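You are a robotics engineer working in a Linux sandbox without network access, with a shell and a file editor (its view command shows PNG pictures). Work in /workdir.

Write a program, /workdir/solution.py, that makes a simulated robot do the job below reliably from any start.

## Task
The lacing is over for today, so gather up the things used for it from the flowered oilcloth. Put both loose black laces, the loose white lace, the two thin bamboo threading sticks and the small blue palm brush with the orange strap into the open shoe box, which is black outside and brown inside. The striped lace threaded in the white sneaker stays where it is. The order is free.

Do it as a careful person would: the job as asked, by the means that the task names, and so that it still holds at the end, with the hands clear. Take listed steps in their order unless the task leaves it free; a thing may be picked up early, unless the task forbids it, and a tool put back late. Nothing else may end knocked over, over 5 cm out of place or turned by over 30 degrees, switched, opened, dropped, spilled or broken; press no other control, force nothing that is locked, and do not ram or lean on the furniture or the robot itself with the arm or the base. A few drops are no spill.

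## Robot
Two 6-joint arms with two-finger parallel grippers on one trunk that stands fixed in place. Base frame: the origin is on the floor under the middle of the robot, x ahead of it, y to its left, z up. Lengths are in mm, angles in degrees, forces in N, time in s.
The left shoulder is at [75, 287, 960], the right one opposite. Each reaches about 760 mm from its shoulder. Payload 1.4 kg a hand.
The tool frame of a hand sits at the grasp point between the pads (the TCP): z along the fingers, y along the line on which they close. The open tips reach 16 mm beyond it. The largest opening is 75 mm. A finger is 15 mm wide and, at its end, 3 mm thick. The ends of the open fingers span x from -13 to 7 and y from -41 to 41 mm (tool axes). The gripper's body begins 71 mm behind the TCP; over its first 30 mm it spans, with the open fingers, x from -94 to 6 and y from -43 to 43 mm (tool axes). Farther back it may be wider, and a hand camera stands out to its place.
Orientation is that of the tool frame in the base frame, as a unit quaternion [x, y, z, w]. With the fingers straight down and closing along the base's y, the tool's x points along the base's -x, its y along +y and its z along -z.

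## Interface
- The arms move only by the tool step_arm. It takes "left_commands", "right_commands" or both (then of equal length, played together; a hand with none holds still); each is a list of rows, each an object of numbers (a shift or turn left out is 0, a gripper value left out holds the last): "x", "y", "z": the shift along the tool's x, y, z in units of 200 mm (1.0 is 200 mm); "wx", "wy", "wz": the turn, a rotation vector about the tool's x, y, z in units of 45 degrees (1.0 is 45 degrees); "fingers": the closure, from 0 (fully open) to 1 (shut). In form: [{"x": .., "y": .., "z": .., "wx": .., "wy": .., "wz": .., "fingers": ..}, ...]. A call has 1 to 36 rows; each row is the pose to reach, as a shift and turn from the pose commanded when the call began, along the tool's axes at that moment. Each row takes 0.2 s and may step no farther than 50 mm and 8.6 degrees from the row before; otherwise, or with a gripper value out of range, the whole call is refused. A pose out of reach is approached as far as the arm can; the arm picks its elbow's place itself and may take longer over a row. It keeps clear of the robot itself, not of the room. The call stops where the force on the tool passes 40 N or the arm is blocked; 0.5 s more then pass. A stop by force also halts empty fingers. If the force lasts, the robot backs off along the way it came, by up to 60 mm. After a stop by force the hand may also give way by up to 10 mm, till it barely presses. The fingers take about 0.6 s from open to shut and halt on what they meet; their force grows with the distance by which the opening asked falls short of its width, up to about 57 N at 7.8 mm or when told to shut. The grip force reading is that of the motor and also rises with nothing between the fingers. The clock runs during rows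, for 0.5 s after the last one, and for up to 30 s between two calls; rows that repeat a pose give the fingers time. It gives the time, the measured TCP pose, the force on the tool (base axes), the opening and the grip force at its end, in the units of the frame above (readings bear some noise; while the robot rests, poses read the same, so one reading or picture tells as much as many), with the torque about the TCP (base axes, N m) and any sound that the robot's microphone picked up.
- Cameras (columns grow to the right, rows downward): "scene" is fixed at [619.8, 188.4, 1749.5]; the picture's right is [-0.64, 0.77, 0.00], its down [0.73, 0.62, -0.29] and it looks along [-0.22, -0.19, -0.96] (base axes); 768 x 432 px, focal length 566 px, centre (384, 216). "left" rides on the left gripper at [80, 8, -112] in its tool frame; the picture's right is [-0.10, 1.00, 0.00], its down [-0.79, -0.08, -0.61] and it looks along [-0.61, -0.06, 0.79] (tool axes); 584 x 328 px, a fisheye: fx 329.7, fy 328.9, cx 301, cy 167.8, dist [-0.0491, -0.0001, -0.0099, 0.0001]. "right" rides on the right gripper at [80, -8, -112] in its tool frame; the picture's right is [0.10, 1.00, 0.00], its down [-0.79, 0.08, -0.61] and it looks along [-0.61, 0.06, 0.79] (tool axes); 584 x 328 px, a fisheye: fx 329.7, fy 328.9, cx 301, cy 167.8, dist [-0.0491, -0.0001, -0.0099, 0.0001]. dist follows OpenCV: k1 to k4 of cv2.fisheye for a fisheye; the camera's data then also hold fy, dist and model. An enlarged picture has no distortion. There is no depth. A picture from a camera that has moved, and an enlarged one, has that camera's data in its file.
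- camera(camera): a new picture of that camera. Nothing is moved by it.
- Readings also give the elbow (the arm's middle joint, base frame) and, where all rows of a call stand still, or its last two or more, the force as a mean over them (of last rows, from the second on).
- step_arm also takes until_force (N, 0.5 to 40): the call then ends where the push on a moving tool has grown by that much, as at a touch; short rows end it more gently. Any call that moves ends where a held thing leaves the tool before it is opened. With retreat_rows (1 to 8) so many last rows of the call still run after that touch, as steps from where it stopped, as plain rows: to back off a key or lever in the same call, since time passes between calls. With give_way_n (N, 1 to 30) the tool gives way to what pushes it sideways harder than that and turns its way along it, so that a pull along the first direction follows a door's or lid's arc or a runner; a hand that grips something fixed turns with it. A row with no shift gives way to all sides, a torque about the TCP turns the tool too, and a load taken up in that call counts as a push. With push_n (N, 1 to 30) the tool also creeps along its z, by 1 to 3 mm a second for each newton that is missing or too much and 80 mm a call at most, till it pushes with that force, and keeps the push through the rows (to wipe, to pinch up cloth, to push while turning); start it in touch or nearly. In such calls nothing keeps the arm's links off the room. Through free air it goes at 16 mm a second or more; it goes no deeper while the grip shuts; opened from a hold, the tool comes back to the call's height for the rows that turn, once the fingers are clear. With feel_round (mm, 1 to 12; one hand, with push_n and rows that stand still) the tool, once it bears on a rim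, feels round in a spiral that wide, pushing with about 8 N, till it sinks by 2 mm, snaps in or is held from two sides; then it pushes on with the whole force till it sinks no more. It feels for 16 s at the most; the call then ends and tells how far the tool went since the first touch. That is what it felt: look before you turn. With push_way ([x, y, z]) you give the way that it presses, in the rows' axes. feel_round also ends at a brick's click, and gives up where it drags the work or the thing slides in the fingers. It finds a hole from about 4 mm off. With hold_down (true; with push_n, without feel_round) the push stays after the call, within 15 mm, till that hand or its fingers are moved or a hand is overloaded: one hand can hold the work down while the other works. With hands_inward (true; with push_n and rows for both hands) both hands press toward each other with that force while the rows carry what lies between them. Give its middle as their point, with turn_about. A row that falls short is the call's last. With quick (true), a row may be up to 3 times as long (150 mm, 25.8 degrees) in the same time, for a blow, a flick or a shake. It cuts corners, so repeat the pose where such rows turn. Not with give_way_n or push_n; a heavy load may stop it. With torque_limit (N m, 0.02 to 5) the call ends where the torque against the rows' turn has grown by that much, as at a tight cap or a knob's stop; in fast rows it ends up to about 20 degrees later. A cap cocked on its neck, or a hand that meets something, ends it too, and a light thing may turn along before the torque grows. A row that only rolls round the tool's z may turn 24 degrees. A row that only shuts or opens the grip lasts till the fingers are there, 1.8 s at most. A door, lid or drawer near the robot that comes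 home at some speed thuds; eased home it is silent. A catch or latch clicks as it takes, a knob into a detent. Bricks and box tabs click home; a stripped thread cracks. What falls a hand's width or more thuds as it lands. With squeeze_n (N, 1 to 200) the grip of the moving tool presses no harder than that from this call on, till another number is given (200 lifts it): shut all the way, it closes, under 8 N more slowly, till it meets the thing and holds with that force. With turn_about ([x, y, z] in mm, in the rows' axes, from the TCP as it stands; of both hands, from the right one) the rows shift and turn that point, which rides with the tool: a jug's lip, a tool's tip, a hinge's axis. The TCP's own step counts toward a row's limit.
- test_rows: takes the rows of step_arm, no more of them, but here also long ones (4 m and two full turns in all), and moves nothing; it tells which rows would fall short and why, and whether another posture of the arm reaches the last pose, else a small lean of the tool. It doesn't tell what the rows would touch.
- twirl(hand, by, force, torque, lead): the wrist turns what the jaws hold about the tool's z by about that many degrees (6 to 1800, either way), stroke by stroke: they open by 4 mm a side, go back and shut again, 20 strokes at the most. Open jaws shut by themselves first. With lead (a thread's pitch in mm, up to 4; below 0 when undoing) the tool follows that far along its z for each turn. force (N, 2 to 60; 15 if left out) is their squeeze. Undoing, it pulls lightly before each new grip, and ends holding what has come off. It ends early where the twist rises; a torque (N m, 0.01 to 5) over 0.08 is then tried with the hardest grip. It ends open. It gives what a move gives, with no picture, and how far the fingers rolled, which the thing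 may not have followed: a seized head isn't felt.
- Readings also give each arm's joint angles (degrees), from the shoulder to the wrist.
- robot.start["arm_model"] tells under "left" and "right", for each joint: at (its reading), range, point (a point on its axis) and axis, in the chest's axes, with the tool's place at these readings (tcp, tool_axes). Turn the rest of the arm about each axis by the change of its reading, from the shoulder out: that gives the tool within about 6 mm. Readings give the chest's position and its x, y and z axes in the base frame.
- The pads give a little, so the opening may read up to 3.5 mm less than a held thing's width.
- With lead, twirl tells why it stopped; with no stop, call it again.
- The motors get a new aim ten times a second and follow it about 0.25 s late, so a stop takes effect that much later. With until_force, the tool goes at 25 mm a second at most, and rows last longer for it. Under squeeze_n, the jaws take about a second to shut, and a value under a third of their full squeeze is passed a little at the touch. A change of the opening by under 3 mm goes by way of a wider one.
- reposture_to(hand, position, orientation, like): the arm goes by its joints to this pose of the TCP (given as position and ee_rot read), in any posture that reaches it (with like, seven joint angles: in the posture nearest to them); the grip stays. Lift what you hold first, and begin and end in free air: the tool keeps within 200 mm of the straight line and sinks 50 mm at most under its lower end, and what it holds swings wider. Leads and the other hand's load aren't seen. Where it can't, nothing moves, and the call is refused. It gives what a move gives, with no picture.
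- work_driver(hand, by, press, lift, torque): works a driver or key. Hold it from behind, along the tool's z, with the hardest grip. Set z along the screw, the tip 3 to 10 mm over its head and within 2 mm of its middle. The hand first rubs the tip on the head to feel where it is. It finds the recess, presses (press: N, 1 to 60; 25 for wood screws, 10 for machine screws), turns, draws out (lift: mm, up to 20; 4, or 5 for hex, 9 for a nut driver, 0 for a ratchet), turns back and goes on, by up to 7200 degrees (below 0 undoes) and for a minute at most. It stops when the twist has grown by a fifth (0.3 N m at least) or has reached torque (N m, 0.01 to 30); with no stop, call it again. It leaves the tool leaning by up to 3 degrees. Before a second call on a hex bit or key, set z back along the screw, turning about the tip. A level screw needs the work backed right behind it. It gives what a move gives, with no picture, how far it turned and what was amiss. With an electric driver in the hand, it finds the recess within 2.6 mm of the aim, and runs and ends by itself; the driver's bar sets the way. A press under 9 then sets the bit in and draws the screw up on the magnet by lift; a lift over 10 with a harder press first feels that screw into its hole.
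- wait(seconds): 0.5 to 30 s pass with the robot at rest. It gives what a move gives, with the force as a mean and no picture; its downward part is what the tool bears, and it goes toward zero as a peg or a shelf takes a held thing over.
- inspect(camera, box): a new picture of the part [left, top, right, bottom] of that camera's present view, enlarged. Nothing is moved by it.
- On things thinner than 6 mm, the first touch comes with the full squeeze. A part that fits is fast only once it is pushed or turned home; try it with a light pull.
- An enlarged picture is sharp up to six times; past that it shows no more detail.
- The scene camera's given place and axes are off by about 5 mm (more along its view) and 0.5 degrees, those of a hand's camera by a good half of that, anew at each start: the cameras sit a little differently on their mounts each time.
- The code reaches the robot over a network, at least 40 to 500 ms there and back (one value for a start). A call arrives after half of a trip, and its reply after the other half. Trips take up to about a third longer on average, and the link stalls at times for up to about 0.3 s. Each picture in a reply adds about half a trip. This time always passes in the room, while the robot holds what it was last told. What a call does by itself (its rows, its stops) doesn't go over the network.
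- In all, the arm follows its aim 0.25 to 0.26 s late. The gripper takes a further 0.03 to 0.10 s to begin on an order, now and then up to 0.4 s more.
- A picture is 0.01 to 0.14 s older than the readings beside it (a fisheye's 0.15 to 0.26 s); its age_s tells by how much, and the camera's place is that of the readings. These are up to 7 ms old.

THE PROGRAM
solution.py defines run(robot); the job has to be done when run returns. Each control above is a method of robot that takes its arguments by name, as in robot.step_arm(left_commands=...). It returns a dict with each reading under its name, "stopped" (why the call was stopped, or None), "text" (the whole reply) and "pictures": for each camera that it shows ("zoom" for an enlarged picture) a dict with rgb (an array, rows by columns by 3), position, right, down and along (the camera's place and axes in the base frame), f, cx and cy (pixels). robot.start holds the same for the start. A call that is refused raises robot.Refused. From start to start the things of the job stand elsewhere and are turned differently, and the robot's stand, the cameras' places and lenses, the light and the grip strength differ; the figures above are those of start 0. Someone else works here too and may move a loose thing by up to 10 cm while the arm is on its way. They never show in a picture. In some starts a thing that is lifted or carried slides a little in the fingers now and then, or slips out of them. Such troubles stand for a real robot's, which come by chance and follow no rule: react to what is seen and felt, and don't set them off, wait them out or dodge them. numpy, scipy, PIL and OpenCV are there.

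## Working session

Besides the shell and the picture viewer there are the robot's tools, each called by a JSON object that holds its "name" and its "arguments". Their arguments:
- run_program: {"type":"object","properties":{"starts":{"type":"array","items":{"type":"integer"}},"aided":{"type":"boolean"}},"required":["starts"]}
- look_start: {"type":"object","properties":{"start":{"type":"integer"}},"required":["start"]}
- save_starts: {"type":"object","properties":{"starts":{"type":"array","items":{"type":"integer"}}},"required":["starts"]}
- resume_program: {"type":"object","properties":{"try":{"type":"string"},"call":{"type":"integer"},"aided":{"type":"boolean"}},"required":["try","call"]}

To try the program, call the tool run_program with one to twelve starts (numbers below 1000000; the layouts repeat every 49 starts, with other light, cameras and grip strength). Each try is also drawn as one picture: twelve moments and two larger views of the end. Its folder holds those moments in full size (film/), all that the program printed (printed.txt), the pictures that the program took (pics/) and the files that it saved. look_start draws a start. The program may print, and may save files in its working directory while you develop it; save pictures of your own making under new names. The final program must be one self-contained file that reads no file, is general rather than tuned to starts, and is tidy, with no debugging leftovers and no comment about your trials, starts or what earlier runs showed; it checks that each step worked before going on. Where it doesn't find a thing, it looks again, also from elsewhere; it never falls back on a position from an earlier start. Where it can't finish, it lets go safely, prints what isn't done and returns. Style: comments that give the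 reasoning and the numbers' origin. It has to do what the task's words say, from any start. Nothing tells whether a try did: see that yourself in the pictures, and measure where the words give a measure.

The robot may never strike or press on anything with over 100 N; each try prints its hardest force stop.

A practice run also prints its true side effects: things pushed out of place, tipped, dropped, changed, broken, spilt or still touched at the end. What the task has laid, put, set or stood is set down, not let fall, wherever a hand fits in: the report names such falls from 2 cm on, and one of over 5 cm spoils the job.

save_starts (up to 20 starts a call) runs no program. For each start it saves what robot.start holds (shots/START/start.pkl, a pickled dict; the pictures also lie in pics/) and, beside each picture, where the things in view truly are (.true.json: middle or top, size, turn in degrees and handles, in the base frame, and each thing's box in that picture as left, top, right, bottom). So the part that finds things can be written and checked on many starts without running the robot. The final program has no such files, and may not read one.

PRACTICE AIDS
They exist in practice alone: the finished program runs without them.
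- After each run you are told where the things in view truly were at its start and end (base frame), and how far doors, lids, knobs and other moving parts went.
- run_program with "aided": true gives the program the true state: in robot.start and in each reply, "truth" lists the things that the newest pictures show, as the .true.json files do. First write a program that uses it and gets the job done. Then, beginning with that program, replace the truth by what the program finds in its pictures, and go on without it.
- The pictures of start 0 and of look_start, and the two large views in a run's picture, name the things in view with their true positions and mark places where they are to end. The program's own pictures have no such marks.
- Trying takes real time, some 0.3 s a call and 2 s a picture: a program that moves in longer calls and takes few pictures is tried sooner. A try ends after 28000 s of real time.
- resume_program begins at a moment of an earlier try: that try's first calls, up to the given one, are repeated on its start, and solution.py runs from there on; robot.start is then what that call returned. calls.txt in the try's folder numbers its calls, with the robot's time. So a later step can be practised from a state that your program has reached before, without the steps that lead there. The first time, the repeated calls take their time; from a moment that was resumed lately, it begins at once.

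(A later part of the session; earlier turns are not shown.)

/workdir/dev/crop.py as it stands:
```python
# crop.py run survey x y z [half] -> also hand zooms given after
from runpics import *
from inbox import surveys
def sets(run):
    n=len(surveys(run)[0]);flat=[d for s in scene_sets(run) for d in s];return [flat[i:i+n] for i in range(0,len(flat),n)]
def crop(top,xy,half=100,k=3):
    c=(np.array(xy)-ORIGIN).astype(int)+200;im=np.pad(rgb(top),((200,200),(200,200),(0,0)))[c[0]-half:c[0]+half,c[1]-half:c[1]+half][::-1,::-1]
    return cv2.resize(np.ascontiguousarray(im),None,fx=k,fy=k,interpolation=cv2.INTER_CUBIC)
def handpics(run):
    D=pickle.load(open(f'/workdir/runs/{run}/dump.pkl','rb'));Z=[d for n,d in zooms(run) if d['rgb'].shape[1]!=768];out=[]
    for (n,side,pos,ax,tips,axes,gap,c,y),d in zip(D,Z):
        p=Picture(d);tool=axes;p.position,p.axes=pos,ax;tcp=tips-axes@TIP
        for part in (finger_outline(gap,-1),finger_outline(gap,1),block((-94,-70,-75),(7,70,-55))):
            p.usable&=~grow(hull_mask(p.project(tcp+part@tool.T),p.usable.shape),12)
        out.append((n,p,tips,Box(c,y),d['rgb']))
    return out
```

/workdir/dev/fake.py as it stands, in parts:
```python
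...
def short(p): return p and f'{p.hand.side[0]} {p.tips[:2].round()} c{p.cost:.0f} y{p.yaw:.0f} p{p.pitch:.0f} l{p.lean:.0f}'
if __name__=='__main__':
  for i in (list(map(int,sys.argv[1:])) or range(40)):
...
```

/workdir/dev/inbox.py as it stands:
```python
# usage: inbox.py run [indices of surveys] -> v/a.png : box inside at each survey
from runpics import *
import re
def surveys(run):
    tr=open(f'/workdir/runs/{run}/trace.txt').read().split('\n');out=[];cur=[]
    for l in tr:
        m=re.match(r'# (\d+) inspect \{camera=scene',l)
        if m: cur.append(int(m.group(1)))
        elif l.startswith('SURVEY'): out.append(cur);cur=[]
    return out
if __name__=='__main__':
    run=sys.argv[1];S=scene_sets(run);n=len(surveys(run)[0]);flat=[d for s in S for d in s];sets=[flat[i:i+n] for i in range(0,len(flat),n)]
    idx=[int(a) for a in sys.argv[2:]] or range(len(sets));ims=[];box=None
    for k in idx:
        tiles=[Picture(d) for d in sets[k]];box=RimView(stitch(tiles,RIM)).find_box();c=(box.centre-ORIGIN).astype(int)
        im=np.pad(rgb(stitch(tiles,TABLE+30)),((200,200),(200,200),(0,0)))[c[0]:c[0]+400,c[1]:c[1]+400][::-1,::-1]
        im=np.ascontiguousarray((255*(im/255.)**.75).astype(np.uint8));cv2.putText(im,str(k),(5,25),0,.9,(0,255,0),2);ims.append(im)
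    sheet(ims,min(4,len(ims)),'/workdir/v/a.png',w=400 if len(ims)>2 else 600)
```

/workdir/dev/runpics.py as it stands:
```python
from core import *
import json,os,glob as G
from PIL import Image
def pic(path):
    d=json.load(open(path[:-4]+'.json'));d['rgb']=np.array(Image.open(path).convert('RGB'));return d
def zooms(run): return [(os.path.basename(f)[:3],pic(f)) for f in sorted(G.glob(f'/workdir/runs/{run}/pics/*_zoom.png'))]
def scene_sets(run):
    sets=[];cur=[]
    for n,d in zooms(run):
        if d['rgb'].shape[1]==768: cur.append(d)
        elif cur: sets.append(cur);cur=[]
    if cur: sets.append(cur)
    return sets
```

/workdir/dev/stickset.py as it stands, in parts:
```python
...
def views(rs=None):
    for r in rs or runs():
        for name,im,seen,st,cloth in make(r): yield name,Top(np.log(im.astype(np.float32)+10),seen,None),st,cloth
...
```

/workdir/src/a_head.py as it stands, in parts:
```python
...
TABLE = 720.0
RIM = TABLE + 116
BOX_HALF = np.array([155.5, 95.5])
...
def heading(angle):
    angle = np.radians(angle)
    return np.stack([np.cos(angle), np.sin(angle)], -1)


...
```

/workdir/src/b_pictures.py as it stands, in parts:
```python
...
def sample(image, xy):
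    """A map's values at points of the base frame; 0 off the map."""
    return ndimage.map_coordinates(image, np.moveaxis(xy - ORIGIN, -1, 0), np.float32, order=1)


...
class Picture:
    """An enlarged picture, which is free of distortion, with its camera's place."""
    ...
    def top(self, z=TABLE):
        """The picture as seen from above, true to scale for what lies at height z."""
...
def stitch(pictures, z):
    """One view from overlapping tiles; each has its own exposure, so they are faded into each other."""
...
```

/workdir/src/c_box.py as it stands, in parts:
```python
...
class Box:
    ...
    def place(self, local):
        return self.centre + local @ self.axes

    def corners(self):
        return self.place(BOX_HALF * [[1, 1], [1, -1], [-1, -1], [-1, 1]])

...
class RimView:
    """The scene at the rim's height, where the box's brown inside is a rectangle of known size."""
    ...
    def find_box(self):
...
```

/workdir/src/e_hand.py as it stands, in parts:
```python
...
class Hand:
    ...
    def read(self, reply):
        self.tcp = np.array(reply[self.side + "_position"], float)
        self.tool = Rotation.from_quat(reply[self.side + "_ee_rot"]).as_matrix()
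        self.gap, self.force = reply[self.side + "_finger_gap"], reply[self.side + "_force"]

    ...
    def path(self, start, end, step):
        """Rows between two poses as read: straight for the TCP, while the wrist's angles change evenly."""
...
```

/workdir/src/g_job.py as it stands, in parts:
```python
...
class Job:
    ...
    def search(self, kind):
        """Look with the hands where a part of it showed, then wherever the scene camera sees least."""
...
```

{"name": "run_program", "arguments": {"starts": [3,11,1,5,7,8,13,15,16,21,28,34]}}

```text
start 3: the program ran to its end; ended at 728 s after 409 calls; force stops 0; side effects: none; picture: runs/015_start3/film.png
truly, at the start (base frame, mm): black lace middle [420.0, 221.0, 725.0]; shoe box middle [453.0, -42.0, 778.0], turned 88.0 degrees; black lace middle [545.0, 225.0, 725.0]; bamboo lacing stick middle [410.0, -256.0, 722.0], turned 4.0 degrees; short bamboo stick middle [430.0, 125.0, 722.0], turned -180.0 degrees; white lace middle [419.0, -302.0, 727.0]; blue palm brush middle [616.0, -187.0, 735.0], turned -85.0 degrees
truly, at the end (base frame, mm): black lace middle [480.0, 37.0, 729.0]; shoe box middle [453.0, -42.0, 778.0], turned 88.0 degrees; black lace middle [487.0, 21.0, 749.0]; bamboo lacing stick middle [436.0, -20.0, 735.0], turned -76.0 degrees; short bamboo stick middle [509.0, 32.0, 733.0], turned 64.0 degrees; white lace middle [453.0, -85.0, 731.0]; blue palm brush middle [481.0, -142.0, 743.0], turned 116.0 degrees
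All six things are in the box.

start 11: the program ran to its end; ended at 660 s after 340 calls; force stops 0; side effects: none; picture: runs/015_start11/film.png
truly, at the start (base frame, mm): black lace middle [420.0, 321.0, 725.0]; shoe box middle [490.0, 35.0, 778.0], turned -167.0 degrees; black lace middle [545.0, 325.0, 725.0]; bamboo lacing stick middle [466.0, -138.0, 722.0], turned -10.0 degrees; short bamboo stick middle [544.0, 201.0, 722.0], turned -4.0 degrees; white lace middle [419.0, -202.0, 727.0]; blue palm brush middle [672.0, -238.0, 734.0], turned 89.0 degrees
truly, at the end (base frame, mm): black lace middle [567.0, 69.0, 729.0]; shoe box middle [490.0, 35.0, 778.0], turned -167.0 degrees; black lace middle [535.0, 84.0, 734.0]; bamboo lacing stick middle [432.0, 84.0, 726.0], turned -8.0 degrees; short bamboo stick middle [563.0, 48.0, 726.0], turned -31.0 degrees; white lace middle [440.0, -10.0, 729.0]; blue palm brush middle [446.0, -18.0, 752.0], turned -81.0 degrees
All six things are in the box.

start 1: the program ran to its end; ended at 636 s after 382 calls; force stops 0; side effects: none; picture: runs/015_start1/film.png
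truly, at the start (base frame, mm): black lace middle [370.0, 221.0, 725.0]; shoe box middle [386.0, -42.0, 778.0], turned -87.0 degrees; black lace middle [495.0, 225.0, 725.0]; bamboo lacing stick middle [410.0, -215.0, 722.0], turned -180.0 degrees; short bamboo stick middle [369.0, 148.0, 722.0], turned -1.0 degrees; white lace middle [369.0, -303.0, 727.0]; blue palm brush middle [542.0, -198.0, 734.0], turned -66.0 degrees
truly, at the end (base frame, mm): black lace middle [390.0, 35.0, 743.0]; shoe box middle [386.0, -42.0, 778.0], turned -87.0 degrees; black lace middle [359.0, -38.0, 737.0]; bamboo lacing stick middle [395.0, -9.0, 738.0], turned -79.0 degrees; short bamboo stick middle [351.0, -46.0, 739.0], turned -92.0 degrees; white lace middle [414.0, -16.0, 730.0]; blue palm brush middle [388.0, -123.0, 738.0], turned 92.0 degrees
All six things are in the box.

start 5: the program ran to its end; ended at 595 s after 364 calls; force stops 0; side effects: none; picture: runs/015_start5/film.png
truly, at the start (base frame, mm): black lace middle [370.0, 221.0, 725.0]; shoe box middle [415.0, -40.0, 778.0], turned -180.0 degrees; black lace middle [495.0, 225.0, 725.0]; bamboo lacing stick middle [484.0, -258.0, 722.0], turned -180.0 degrees; short bamboo stick middle [424.0, 84.0, 722.0], turned -180.0 degrees; white lace middle [369.0, -302.0, 727.0]; blue palm brush middle [503.0, -350.0, 734.0], turned 80.0 degrees
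truly, at the end (base frame, mm): black lace middle [478.0, -40.0, 731.0]; shoe box middle [415.0, -40.0, 778.0], turned -180.0 degrees; black lace middle [492.0, -41.0, 736.0]; bamboo lacing stick middle [446.0, -74.0, 726.0], turned 172.0 degrees; short bamboo stick middle [494.0, -8.0, 737.0], turned 30.0 degrees; white lace middle [441.0, -32.0, 729.0]; blue palm brush middle [382.0, -21.0, 744.0], turned -7.0 degrees
All six things are in the box.

start 7: the program ran to its end; ended at 619 s after 379 calls; force stops 0; side effects: none; picture: runs/015_start7/film.png
truly, at the start (base frame, mm): black lace middle [420.0, 271.0, 725.0]; shoe box middle [480.0, -6.0, 778.0], turned 174.0 degrees; black lace middle [545.0, 275.0, 725.0]; bamboo lacing stick middle [582.0, -125.0, 722.0], turned 4.0 degrees; short bamboo stick middle [443.0, 160.0, 722.0], turned 147.0 degrees; white lace middle [419.0, -253.0, 727.0]; blue palm brush middle [518.0, -223.0, 734.0], turned -164.0 degrees
truly, at the end (base frame, mm): black lace middle [526.0, -29.0, 732.0]; shoe box middle [480.0, -6.0, 778.0], turned 174.0 degrees; black lace middle [530.0, -31.0, 735.0]; bamboo lacing stick middle [500.0, -32.0, 743.0], turned -4.0 degrees; short bamboo stick middle [536.0, 31.0, 726.0], turned -169.0 degrees; white lace middle [512.0, -58.0, 731.0]; blue palm brush middle [417.0, 0.0, 738.0], turned 174.0 degrees
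All six things are in the box.

start 8: the program ran to its end; ended at 804 s after 409 calls; force stops 0; side effects: lacing stick was dropped, not set down; bamboo lacing stick was let fall 13 cm into its place; picture: runs/015_start8/film.png
truly, at the start (base frame, mm): black lace middle [420.0, 271.0, 725.0]; shoe box middle [505.0, 27.0, 778.0], turned 177.0 degrees; black lace middle [545.0, 275.0, 725.0]; bamboo lacing stick middle [523.0, -121.0, 722.0], turned 12.0 degrees; short bamboo stick middle [430.0, 175.0, 722.0], turned -180.0 degrees; white lace middle [419.0, -252.0, 727.0]; blue palm brush middle [571.0, -226.0, 734.0], turned -104.0 degrees
truly, at the end (base frame, mm): black lace middle [561.0, 61.0, 744.0]; shoe box middle [505.0, 27.0, 778.0], turned 177.0 degrees; black lace middle [580.0, 3.0, 736.0]; bamboo lacing stick middle [552.0, 82.0, 731.0], turned -22.0 degrees; short bamboo stick middle [430.0, -10.0, 726.0], turned -154.0 degrees; white lace middle [569.0, 29.0, 730.0]; blue palm brush middle [469.0, 56.0, 738.0], turned -73.0 degrees
Trying again: the bamboo stick has been moved.
Trying again: the right arm stopped: short of its goal.
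Not set down in the box: 1 x bamboo stick

start 13: the program ran to its end; ended at 1098 s after 441 calls; force stops 0; side effects: none; picture: runs/015_start13/film.png
truly, at the start (base frame, mm): black lace middle [320.0, 221.0, 725.0]; shoe box middle [395.0, -39.0, 778.0], turned 94.0 degrees; black lace middle [445.0, 225.0, 725.0]; bamboo lacing stick middle [360.0, -215.0, 722.0], turned -180.0 degrees; short bamboo stick middle [330.0, 125.0, 722.0], turned -180.0 degrees; white lace middle [319.0, -303.0, 727.0]; blue palm brush middle [421.0, -347.0, 734.0], turned 57.0 degrees
truly, at the end (base frame, mm): black lace middle [397.0, 71.0, 746.0]; shoe box middle [392.0, -39.0, 778.0], turned 94.0 degrees; black lace middle [434.0, 27.0, 734.0]; bamboo lacing stick middle [425.0, -69.0, 731.0], turned 96.0 degrees; short bamboo stick middle [330.0, 120.0, 722.0], turned 178.0 degrees; white lace middle [352.0, 12.0, 732.0]; blue palm brush middle [368.0, -63.0, 738.0], turned 83.0 degrees
Not set down in the box: 1 x bamboo stick

start 15: the program ran to its end; ended at 557 s after 358 calls; force stops 0; side effects: none; picture: runs/015_start15/film.png
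truly, at the start (base frame, mm): black lace middle [320.0, 271.0, 725.0]; shoe box middle [383.0, -44.0, 778.0], turned -9.0 degrees; black lace middle [445.0, 275.0, 725.0]; bamboo lacing stick middle [360.0, -165.0, 722.0], turned -180.0 degrees; short bamboo stick middle [358.0, 150.0, 722.0], turned 67.0 degrees; white lace middle [319.0, -253.0, 727.0]; blue palm brush middle [447.0, -231.0, 734.0], turned 166.0 degrees
truly, at the end (base frame, mm): black lace middle [309.0, -13.0, 736.0]; shoe box middle [383.0, -44.0, 778.0], turned -9.0 degrees; black lace middle [363.0, -6.0, 752.0]; bamboo lacing stick middle [433.0, 7.0, 734.0], turned -174.0 degrees; short bamboo stick middle [478.0, -33.0, 729.0], turned -143.0 degrees; white lace middle [436.0, -95.0, 732.0]; blue palm brush middle [361.0, -56.0, 738.0], turned 166.0 degrees
Trying again: the left arm stopped: stopped in row 2 (left hand): the held thing left the tool; the commanded pose is now the measured one.
All six things are in the box.

start 16: the program ran to its end; ended at 904 s after 458 calls; force stops 0; side effects: none; picture: runs/015_start16/film.png
truly, at the start (base frame, mm): black lace middle [420.0, 271.0, 725.0]; shoe box middle [524.0, 8.0, 778.0], turned 92.0 degrees; black lace middle [545.0, 275.0, 725.0]; bamboo lacing stick middle [460.0, -165.0, 722.0], turned -180.0 degrees; short bamboo stick middle [430.0, 175.0, 722.0], turned -180.0 degrees; white lace middle [419.0, -253.0, 727.0]; blue palm brush middle [510.0, -284.0, 734.0], turned 69.0 degrees
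truly, at the end (base frame, mm): black lace middle [484.0, 30.0, 730.0]; shoe box middle [524.0, 8.0, 778.0], turned 92.0 degrees; black lace middle [513.0, 50.0, 733.0]; bamboo lacing stick middle [519.0, 18.0, 741.0], turned 118.0 degrees; short bamboo stick middle [497.0, 30.0, 739.0], turned -92.0 degrees; white lace middle [541.0, 4.0, 730.0]; blue palm brush middle [533.0, -81.0, 738.0], turned 96.0 degrees
Trying again: the bamboo stick has been moved.
All six things are in the box.

start 21: the program ran to its end; ended at 822 s after 451 calls; force stops 0; side effects: none; picture: runs/015_start21/film.png
truly, at the start (base frame, mm): black lace middle [370.0, 271.0, 725.0]; shoe box middle [396.0, -1.0, 778.0], turned -87.0 degrees; black lace middle [495.0, 275.0, 725.0]; bamboo lacing stick middle [423.0, -184.0, 722.0], turned -177.0 degrees; short bamboo stick middle [380.0, 175.0, 722.0], turned -180.0 degrees; white lace middle [369.0, -252.0, 727.0]; blue palm brush middle [538.0, -272.0, 734.0], turned -49.0 degrees
truly, at the end (base frame, mm): black lace middle [339.0, 124.0, 708.0]; shoe box middle [397.0, -1.0, 778.0], turned -87.0 degrees; black lace middle [375.0, 71.0, 738.0]; bamboo lacing stick middle [328.0, -47.0, 727.0], turned -74.0 degrees; short bamboo stick middle [445.0, -70.0, 729.0], turned 96.0 degrees; white lace middle [407.0, -102.0, 731.0]; blue palm brush middle [403.0, -20.0, 738.0], turned 92.0 degrees
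Trying again: the fingers missed the bamboo stick.
All six things are in the box.

start 28: the program ran to its end; ended at 586 s after 357 calls; force stops 0; side effects: none; picture: runs/015_start28/film.png
truly, at the start (base frame, mm): black lace middle [370.0, 221.0, 725.0]; shoe box middle [439.0, 7.0, 778.0], turned -173.0 degrees; black lace middle [495.0, 225.0, 725.0]; bamboo lacing stick middle [404.0, -169.0, 722.0], turned -175.0 degrees; short bamboo stick middle [380.0, 125.0, 722.0], turned -180.0 degrees; white lace middle [369.0, -302.0, 727.0]; blue palm brush middle [463.0, -267.0, 734.0], turned -72.0 degrees
truly, at the end (base frame, mm): black lace middle [508.0, 31.0, 729.0]; shoe box middle [439.0, 7.0, 778.0], turned -173.0 degrees; black lace middle [497.0, 29.0, 735.0]; bamboo lacing stick middle [425.0, -32.0, 726.0], turned -169.0 degrees; short bamboo stick middle [514.0, 41.0, 735.0], turned -173.0 degrees; white lace middle [427.0, 49.0, 732.0]; blue palm brush middle [394.0, -6.0, 738.0], turned -169.0 degrees
Trying again: the bamboo stick has been moved.
All six things are in the box.

start 34: the program ran to its end; ended at 599 s after 351 calls; force stops 0; side effects: none; picture: runs/015_start34/film.png
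truly, at the start (base frame, mm): black lace middle [420.0, 321.0, 725.0]; shoe box middle [465.0, 60.0, 778.0], turned -180.0 degrees; black lace middle [545.0, 325.0, 725.0]; bamboo lacing stick middle [446.0, -104.0, 722.0], turned -163.0 degrees; short bamboo stick middle [388.0, 201.0, 722.0], turned 153.0 degrees; white lace middle [419.0, -202.0, 727.0]; blue palm brush middle [640.0, -159.0, 735.0], turned 137.0 degrees
truly, at the end (base frame, mm): black lace middle [401.0, 118.0, 745.0]; shoe box middle [463.0, 62.0, 778.0], turned 180.0 degrees; black lace middle [403.0, 74.0, 733.0]; bamboo lacing stick middle [404.0, 30.0, 726.0], turned 31.0 degrees; short bamboo stick middle [526.0, 2.0, 726.0], turned 163.0 degrees; white lace middle [519.0, 60.0, 730.0]; blue palm brush middle [561.0, 65.0, 743.0], turned 175.0 degrees
All six things are in the box.
```

```bash
cd /workdir/runs && grep -B12 -A8 'short of its goal' 015_start8/trace.txt | cut -c1-210 | head -30; ls 015_start21/film
```

```text
# 341 t=578.1 r 1 d [ 1.9 -2.   1.3] -> (537.6 73.5 765) F (2.5 2.8 1.2) gap 2.3 59.5 
# 342 t=579.0 r 1 d [ 0.8 -1.   2.2] -> (537.8 73.3 763.4) F (-2.9 -1.1 2.4) gap 2.3 59.8 
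# 343 t=580.1 r 2 d [ 2.  -3.1  0.8] -> (538.5 76 762.1) F (6.3 3.3 0.8) gap 2.3 61 
# 344 t=581.2 r 2 d [ 1.8 -4.5  0.2] -> (538.6 75.8 761.8) F (6.4 5.1 1.7) gap 2.3 59.6 
# 345 t=582.1 r 1 d [ 0.8 -1.   2.2] -> (538.8 76 761.3) F (4.7 3.7 2.2) gap 2.3 59.9 
# 346 t=583.0 r 1 d [ 0.8 -1.   2.2] -> (538.8 76.9 760.3) F (4.1 3.3 2.9) gap 2.3 59.9 
# 347 t=584.2 r 2 d [ 1.8 -5.1 -0. ] -> (539.1 76.3 760.5) F (9.1 6.8 1.3) gap 2.3 60.1 
# 348 t=585.0 r 1 d [ 0.8 -1.   2.2] -> (538.9 76.7 760) F (1.4 2.1 2.4) gap 2.3 60.1 
# 349 t=586.0 r 1 d [ 0.8 -1.   2.2] -> (538.8 76.6 759.7) F (0.6 0.5 4.3) gap 2.3 60.4 
# 350 t=589.6 r 15 d [ -57.5   77.4 -143.8] -> (532.6 70.8 896.2) F (-1.9 -1.3 -2.3) gap 2.3 59.9 
# 351 t=590.9 r 2 d [0. 0. 0.] -> (532.4 70.9 896.6) F (4 2.9 -0.9) gap 18.3 0.1 {squeeze_n=200}
! 351  (heard: thud)
SETBACK the right arm stopped: short of its goal
# 352 t=592.2 r 3 d [ -5.4   7.  -15. ] -> (532.6 71.1 916.8) F (0.6 0.8 -0.6) gap 18.3 0 
# 353 t=599.6 r 33 d [  57.7 -487.8 -365.3] -> (196.6 -429.8 1015.6) F (-0.5 2 -2.3) gap 18.3 0.1 
# 354 inspect {camera=scene box=(0 0 272 153)}
# 355 inspect {camera=scene box=(0 139 272 292)}
# 356 inspect {camera=scene box=(0 279 272 432)}
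# 357 inspect {camera=scene box=(248 0 520 153)}
# 358 inspect {camera=scene box=(248 139 520 292)}
# 359 inspect {camera=scene box=(248 279 520 432)}
00_0s.png
01_37s.png
02_73s.png
03_133s.png
04_196s.png
05_270s.png
06_348s.png
07_448s.png
08_577s.png
09_704s.png
10_747s.png
11_822s.png
```

```bash
cd /workdir/runs && grep -v '^#\|located\|  box' 015_start13/trace.txt | grep -n 'FETCH bamboo\|rake\|things\|view' | tail -22 | cut -c1-200 | head -14
```

```text
77:  view [573.  223.9] 0 {hand=left tips=[565.4 252.4 910.1] gap=75 cost=6.89 yaw=105 pitch=-25 lean=0}
78:  things ()
79:  view [502.6  55.6] 93.49 {hand=left tips=[491.5  49.2 912. ] gap=75 cost=10.41 yaw=210 pitch=-20 lean=0}
80:  things ()
81:  view [ 512.3 -104.1] 93.49 {hand=right tips=[503.2 -95.  912. ] gap=75 cost=14.94 yaw=135 pitch=-20 lean=0}
82:  things ()
83:  view [ 398.1 -211.7] 183.49 {hand=right tips=[ 398.1 -241.2  910.1] gap=75 cost=3.92 yaw=270 pitch=-25 lean=0}
84:  things ()
85:  view [376.2 148.6] 183.49 {hand=left tips=[376.2 178.2 910.1] gap=75 cost=3.92 yaw=90 pitch=-25 lean=0}
86:  things ()
87:  view [262.  41.] 93.49 {hand=left tips=[232.5  41.  910.1] gap=75 cost=3.92 yaw=180 pitch=-25 lean=0}
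88:  things ()
89:  view [ 271.8 -118.7] 93.49 {hand=left tips=[ 242.2 -118.7  910.1] gap=75 cost=3.92 yaw=180 pitch=-25 lean=0}
90:  things ()
```

```bash
cd /workdir/runs && grep -A40 '^# 325 ' 015_start8/trace.txt | grep -v '^# 34[1-9]\|^# 35' | cut -c1-190 | head -24; grep -v '^#\|located\|  box' 015_start13/trace.txt | grep 'FETCH bamboo\|rake\|things.*bamboo' | sed 's/(white[^)]*) //; s/(black[^)]*) //g; s/(blue[^)]*) //' | cut -c1-200 | head -14
```

```text
# 325 t=553.1 r 6 d [0. 0. 0.] -> (568 -134.5 735.6) F (-0.8 0 2) gap 2.3 60.2 {squeeze_n=200}
  placing {hand=right tips=[531.4  76.8 731. ] gap=24 cost=90.09 yaw=342.11 pitch=20 lean=24}
# 326 t=557.5 r 18 d [ -64.7   -2.1 -200.2] -> (567.6 -135.1 925.9) F (3 1.7 -0.5) gap 2.3 59.9 
# 327 t=561.8 r 18 d [-13.6 208.1   7.1] -> (531.6 68.3 938.5) F (-2.7 -2.7 -0.2) gap 2.3 60.2 
# 328 t=563.9 r 7 d [ 15.8 -20.9  42. ] -> (531.8 68.6 889.6) F (-4.7 -5.3 -0.7) gap 2.3 59.8 
# 329 inspect {camera=right box=(110 0 490 190)}
  located [-8.3  2.4  1.3  1.3 -0.2 -1.2] tips [529.5  75.7 876.8]
# 330 t=566.1 r 2 d [ 3.8 -4.6 14.9] -> (531.9 69.5 868) F (2.8 1.6 0.8) gap 2.3 59.6 
# 331 t=567.0 r 1 d [-3.   2.9 -4.2] -> (533.2 70.2 874.3) F (-5.1 -3.9 -1.2) gap 2.3 59.7 
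# 332 camera {camera=scene}
  box 0.75 (0.81 [-0.4 -0.9])
# 333 t=570.6 r 12 d [ 28.  -37.   76.3] -> (535.1 69.9 792.9) F (4.8 4.1 0.7) gap 2.3 60.1 
# 334 t=571.7 r 2 d [ 5.6 -5.6 10.7] -> (532.2 68.4 776) F (-3.6 -2.2 1.8) gap 2.3 60.5 
# 335 t=572.6 r 1 d [ 0.5 -0.1  2.7] -> (532 68.6 773.7) F (-5.4 -3.5 1.5) gap 2.3 59.6 
# 336 t=573.5 r 1 d [ 0.3 -0.2  2.7] -> (532 68.8 770.5) F (-5.4 -3.8 1.3) gap 2.3 59.6 
# 337 t=574.4 r 1 d [ 0.3 -0.2  2.7] -> (533 69.5 768.3) F (-5.4 -3.3 1.3) gap 2.3 59.7 
# 338 t=575.3 r 1 d [ 0.6 -0.7  2.4] -> (533.4 69.5 766.1) F (-6 -5 1.5) gap 2.3 59.7 
# 339 t=576.2 r 1 d [ 0.8 -0.7  2.3] -> (534 70.1 765.3) F (-6 -5.7 1.5) gap 2.3 60 
# 340 t=577.2 r 1 d [ 0.8 -1.   2.2] -> (536.6 71.2 764.1) F (-10.7 -7.8 3.1) gap 2.3 59.5 
! 351  (heard: thud)
SETBACK the right arm stopped: short of its goal
# 360 inspect {camera=scene box=(496 139 768 292)}
  things ((bamboo stick [ 354.4 -205.2] 502 True 165 129.05))
FETCH bamboo stick [ 354.4 -205.2] None
  rake {hand=right tips=[ 354.4 -195.6  720. ] gap=0 cost=30 yaw=0.06 pitch=0 lean=30} [  0.1 -47.6]
  raked [ 353.5 -242.8  722.8]
  things ((bamboo stick [ 352.6 -245.3] 499 True 164 141.13))
FETCH bamboo stick [ 352.6 -245.3] {hand=right tips=[ 352.6 -245.3  720. ] gap=18 cost=0 yaw=0.2 pitch=0 lean=0}
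  things ((bamboo stick [326.  132.5] 337 True 110 58.44))
FETCH bamboo stick [326.  132.5] None
  rake {hand=left tips=[326. 125. 720.] gap=0 cost=35 yaw=-0.02 pitch=0 lean=-35} [ 0.  45.5]
  raked [331.4 168.  722.9]
```

View /workdir/runs/015_start21/film/11_822s.png

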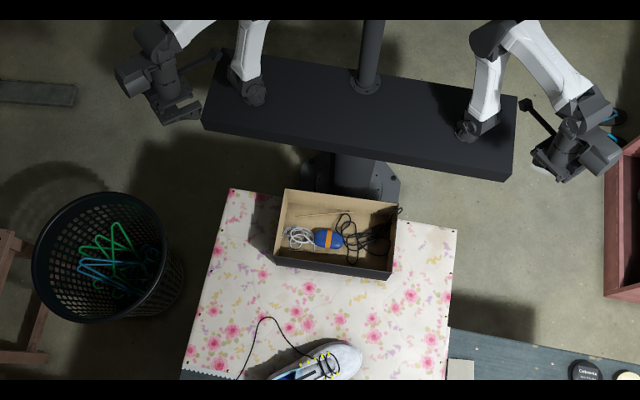

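```bash
cd /workdir/dev && grep -B22 '  raked \[331' ../runs/015_start13/trace.txt | grep -v inspect | cut -c1-130 | sed -n '1,22p' | awk 'NR<6||NR>13'; cat > t12.py <<'E'
from crop import *
run='015_start13'
H=[h for h in handpics(run) if sample(h[1].top().seen,np.array([[330.,125]]))[0]>0]
print([(h[0],h[2]) for h in H][-9:])
import re
n=int(re.findall(r'# (\d+) [^\n]*\n  raked \[331',open(f'/workdir/runs/{run}/trace.txt').read())[0])
A=[h for h in H if h[0]<n][-1:]+[h for h in H if h[0]>n][:3]
ims=[]
for h in A:
    t=h[1].top(TABLE+2);t.log=t.log+0.7
    im=crop(t,(330,125),70,3).copy()
    c=(np.array([330,125])-h[3].corners())[:,::-1]*3+210
    cv2.polylines(im,[c.astype(np.int32)],True,(255,0,0),1);ims.append(im)
cv2.imwrite('/workdir/v/a.png',np.concatenate(ims,1)[...,::-1])
E
python3 t12.py
```

```text
  box 0.84 (0.89 [ 0.  -1.6])
# 346 t=701.9 l 4 d [-1.8 26.5 37.6] -> (330.6 145.7 825.1) F (0.5 -1.1 2.1) gap 0 0 
  located [-1.5  3.8  2.6 -0.1  1.1  0.3] tips [328.1 140.3 814.7]
# 348 t=704.8 l 4 d [ 2.9 24.1 35.4] -> (330.3 144.9 782.8) F (0.4 0.1 2.6) gap 0 0.1 
  located [-1.   4.8  2.8 -0.1  1.1  0.4] tips [328.4 140.4 772.6]
# 358 t=716.1 l 1 d [-0.3  1.4  2.1] -> (327.5 129.3 737) F (-2.6 0.6 2) gap 0 0.1 
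# 359 t=717.1 l 1 d [-0.3  1.5  2. ] -> (328.5 129.1 736) F (-3.3 0.6 3.7) gap 0 0 
# 360 t=718.1 l 1 d [0.2 1.5 2. ] -> (328.2 128.6 735.6) F (-3.4 1.6 5.1) gap 0 0.1 
# 361 t=719.1 l 1 d [0.  1.4 2.1] -> (328.9 128.5 735.2) F (-2.3 1.5 5.8) gap 0 0.1 
  down True [326.8 124.  725. ] [326. 125. 720.] 723.17
# 362 t=723.0 l 15 d [  0.2  38.7 -24.1] -> (333.2 168.6 733.5) F (-2.4 -2.2 4.3) gap 0 0 
# 363 t=724.5 l 3 d [ 4.3  5.6 -1.5] -> (333.2 172.8 732.9) F (0.7 -2.1 4.9) gap 0 0 
  raked [331.4 168.  722.9]
[(349, array([328.4, 140.4, 772.6])), (388, array([385.6, 179. , 916.4])), (391, array([226.6,  46.8, 901.6])), (393, array([ 245.2, -115.4,  908.5])), (401, array([355.3, 247.5, 922.4])), (421, array([386.1, 178.9, 916.7])), (424, array([226.2,  46.5, 901.7])), (426, array([ 245.2, -113.5,  905.9])), (434, array([354.6, 246.8, 922.5]))]
```

View /workdir/v/a.png

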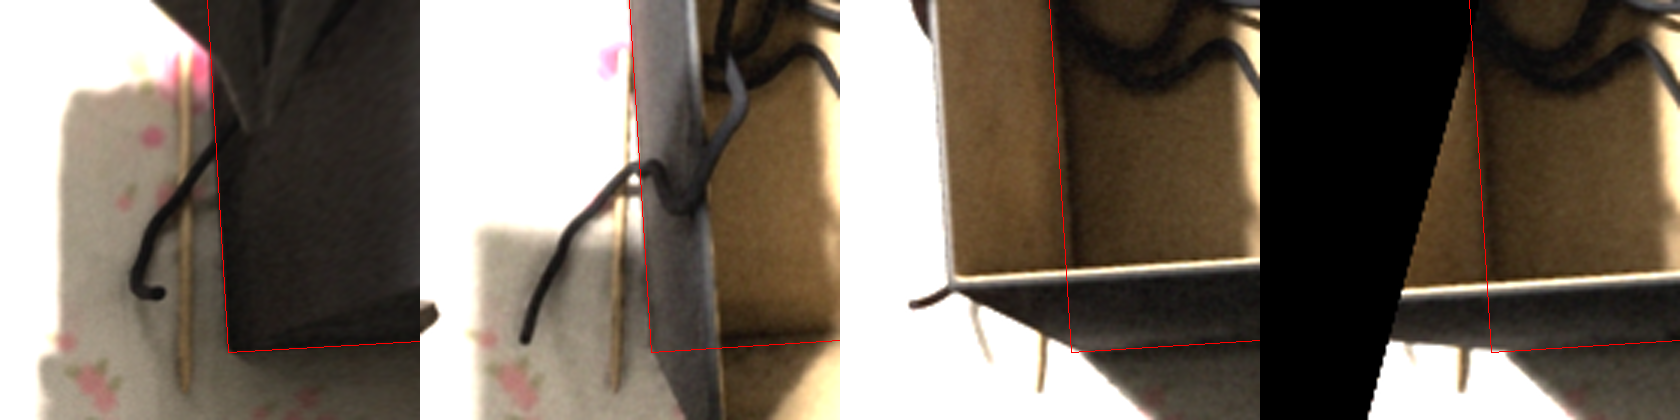

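```bash
cd /workdir/dev && cat > ends.py <<'E'
# ends.py PREFIX -> v/a.png: the box in the last survey of each run (rim height, brightened)
from crop import *
import glob as G
def boxview(tiles,z=RIM,m=45,k=1):
    v=stitch(tiles,z);b=RimView(stitch(tiles,RIM)).find_box()
    a=np.arange(-BOX_HALF[0]-m,BOX_HALF[0]+m,1/k);c=np.arange(-BOX_HALF[1]-m,BOX_HALF[1]+m,1/k)
    P=b.place(np.dstack(np.meshgrid(a,-c)))
    im=np.dstack([sample(np.exp(v.log[...,j])-10,P) for j in range(3)]).clip(0,255)
    return (255*(im/255)**0.6).astype(np.uint8)
if __name__=='__main__':
    ims=[]
    for r in sorted(sum([G.glob(f'/workdir/runs/{p}*') for p in sys.argv[1:]],[])):
        run=os.path.basename(r);im=boxview([Picture(d) for d in sets(run)[-1]]).copy()
        cv2.putText(im,run.replace('start',''),(3,14),0,0.5,(255,0,0),1);ims.append(im)
    ims+=[0*ims[0]]*(-len(ims)%4)
    cv2.imwrite('/workdir/v/a.png',np.concatenate([np.concatenate(ims[i:i+4],1) for i in range(0,len(ims),4)])[...,::-1])
E
python3 ends.py 014 015
```

```text
(no output)
```

View /workdir/v/a.png

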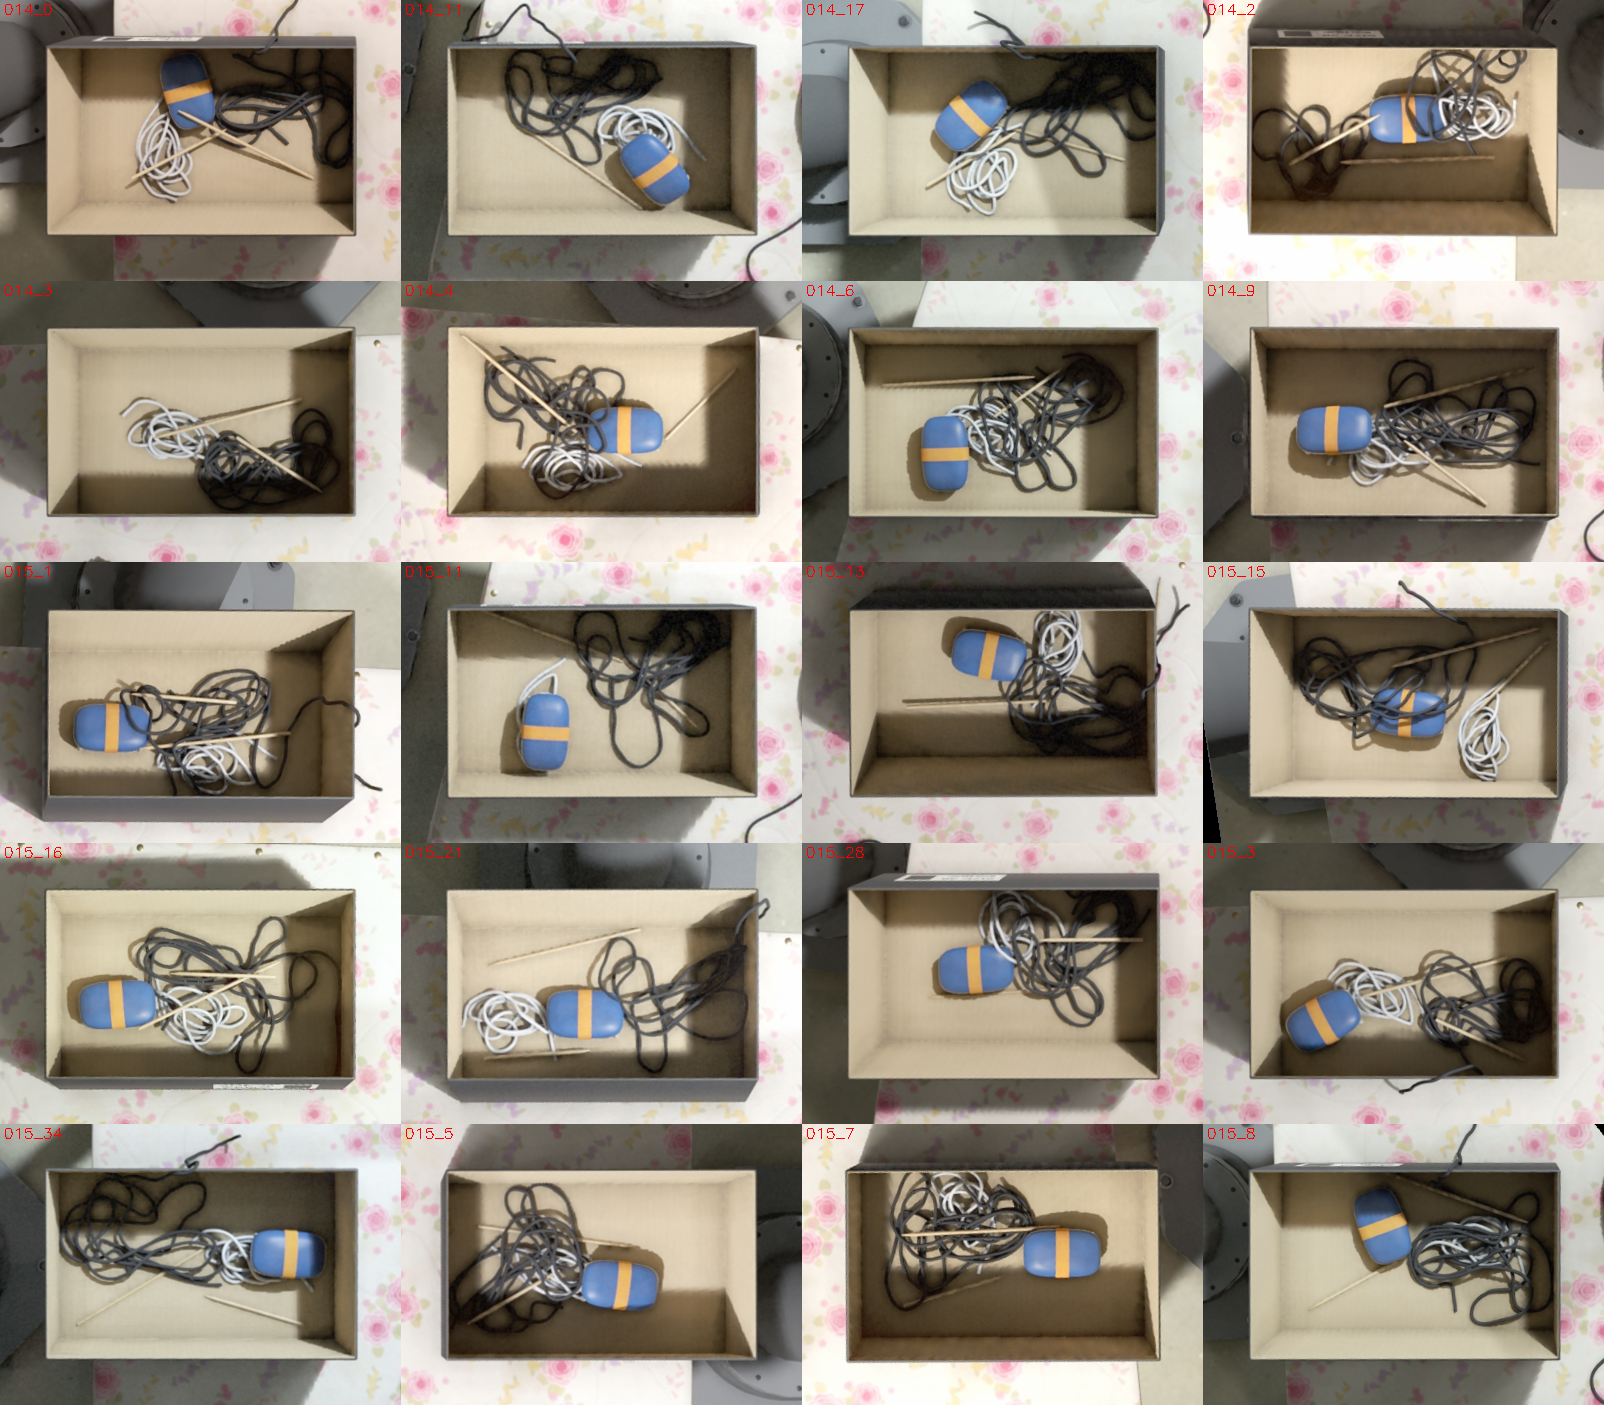

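```bash
cd /workdir/dev
cat > t12.py <<'E'
from crop import *
import re
ims=[]
for run in ['014_start0','015_start3','015_start21','015_start5']:
    tr=open(f'/workdir/runs/{run}/trace.txt').read();S=sets(run);row=[]
    for m in list(re.finditer(r'FETCH black lace \[([^\]]*)\] \{hand=(\w+) tips=\[([^\]]*)\] gap=(\S+) cost=(\S+) yaw=(\S+) pitch=(\S+) lean=(\S+)\}',tr))[:2]:
        k=tr[:m.start()].count('SURVEY')-1;c=np.array(m.group(1).split(),float);t=np.array(m.group(3).split(),float)[:2];g,yaw=float(m.group(4)),float(m.group(6))
        im=crop(stitch([Picture(d) for d in S[k]],TABLE+3),c,100,2).copy()
        for s in(-1,1):
            p=t+s*g/2*heading(yaw+90);q=((c-(p+np.outer([-6,6],heading(yaw))))[:,::-1]*2+200).astype(np.int32);cv2.polylines(im,[q],False,(255,0,0),3)
        row.append(im);print(run,k,m.groups()[3:],re.search(r'gap (\S+) \S+ \{squeeze_n=20\}',tr[m.end():]).group(1))
    ims.append(np.concatenate(row,0))
cv2.imwrite('/workdir/v/a.png',np.concatenate(ims,1)[...,::-1])
E
python3 t12.py
```

```text
014_start0 4 ('61', '37.34', '315', '0', '0') 4.4
014_start0 5 ('75', '48.36', '75', '0', '0') 6.3
015_start3 3 ('75', '49.43', '90', '0', '0') 5
015_start3 4 ('61', '64.33', '90', '-5', '0') 7.1
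015_start21 2 ('61', '40.63', '315', '0', '0') 4.3
015_start21 3 ('75', '62.35', '75', '0', '0') 6
015_start5 3 ('75', '42.11', '330', '0', '0') 5.1
015_start5 4 ('75', '60.78', '75', '0', '0') 6
```

View /workdir/v/a.png

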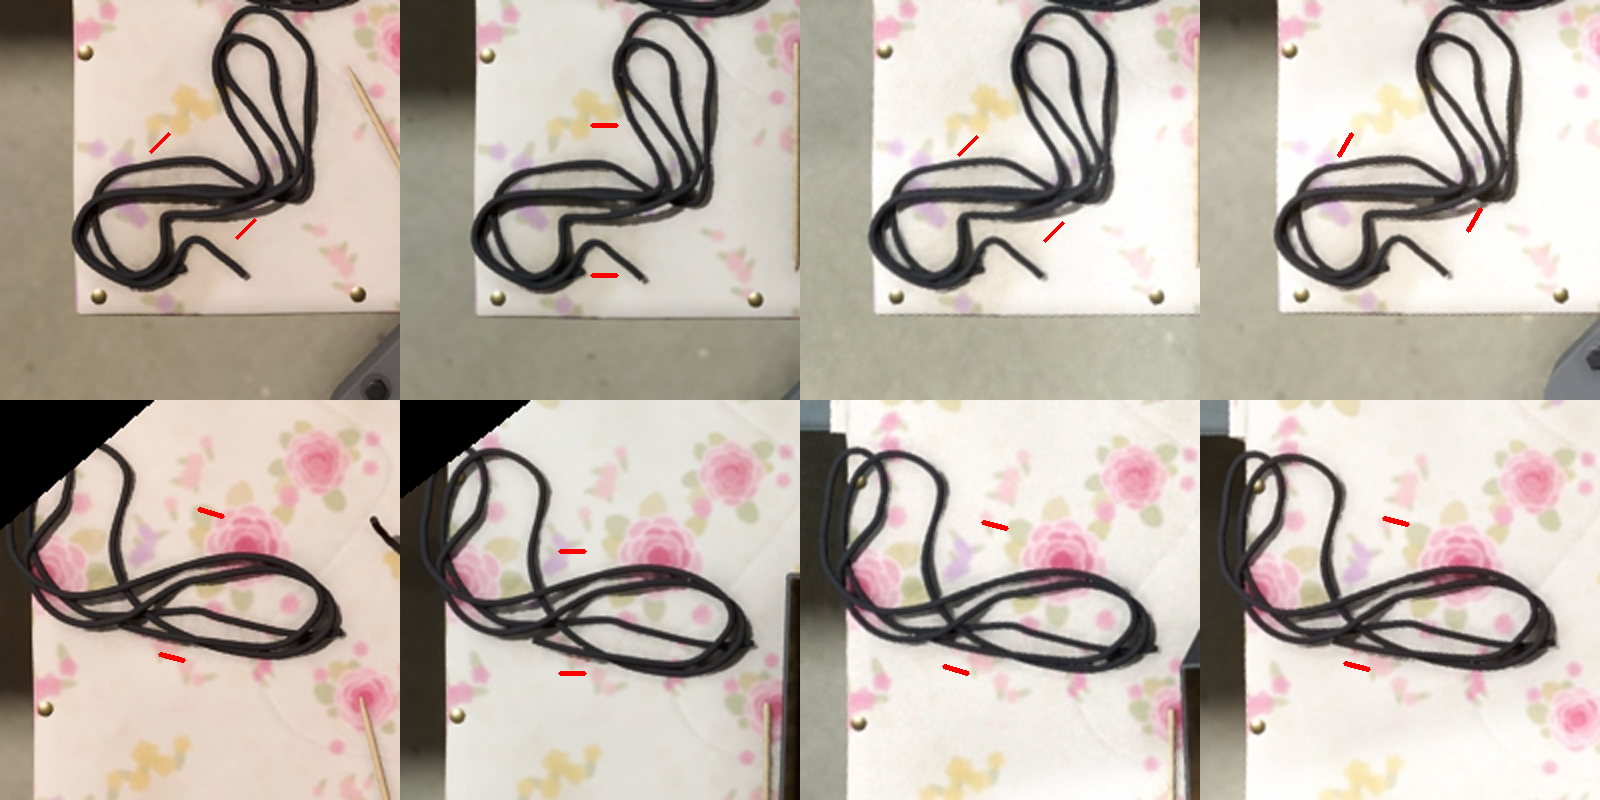

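```bash
cd /workdir/dev && cat > t12.py <<'E'
from crop import *
import re,glob as G
ims=[]
for run in ['014_start0','015_start3','015_start21','015_start8']:
    tr=open(f'/workdir/runs/{run}/trace.txt').read();H=handpics(run);row=[]
    for m in list(re.finditer(r'FETCH black lace',tr))[:2]:
        n=int(re.search(r'placing.*?# (\d+) inspect',tr[m.end():],re.S).group(1))
        im=[h for h in H if h[0]==n][0][4];row.append(cv2.resize((255*(im/255)**0.6).astype(np.uint8),(470,235)))
    ims.append(np.concatenate(row,0))
cv2.imwrite('/workdir/v/a.png',np.concatenate(ims,1)[...,::-1])
E
python3 t12.py; grep -h 'squeeze_n=200' ../runs/015_*/trace.txt | grep -o 'gap [0-4]\S* \S*' | sort | uniq -c | awk '{printf "%s:%s/%s ",$1,$3,$4}'
```

```text
1:1.7/57.5 1:18.3/0.1 1:2.2/58.1 2:2.3/56.2 1:2.3/56.7 1:2.3/57.1 2:2.3/57.3 1:2.3/59.4 1:2.3/60.2 1:2.4/54.8 2:2.4/55 1:2.4/55.5 1:2.4/55.6 1:2.4/56.5 1:2.4/56.8 1:2.4/57.7 1:2.4/57.9 1:2.4/58 1:2.5/54.3 1:2.5/55.2 1:2.6/49.5 1:2.6/50.2 1:24.2/0 1:24.3/0 3:24.3/0.1 4:24.4/0 3:24.4/0.1 1:24.4/0.2 1:24.5/0 5:24.5/0.1 3:24.6/0.1 1:47.6/50.5 1:47.6/55.8 1:47.7/55.3 1:47.7/58.4 1:47.8/55 1:47.8/57.1 1:47.8/57.3 1:47.9/59.8 1:49/54.7 1:49.1/58.1 
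```

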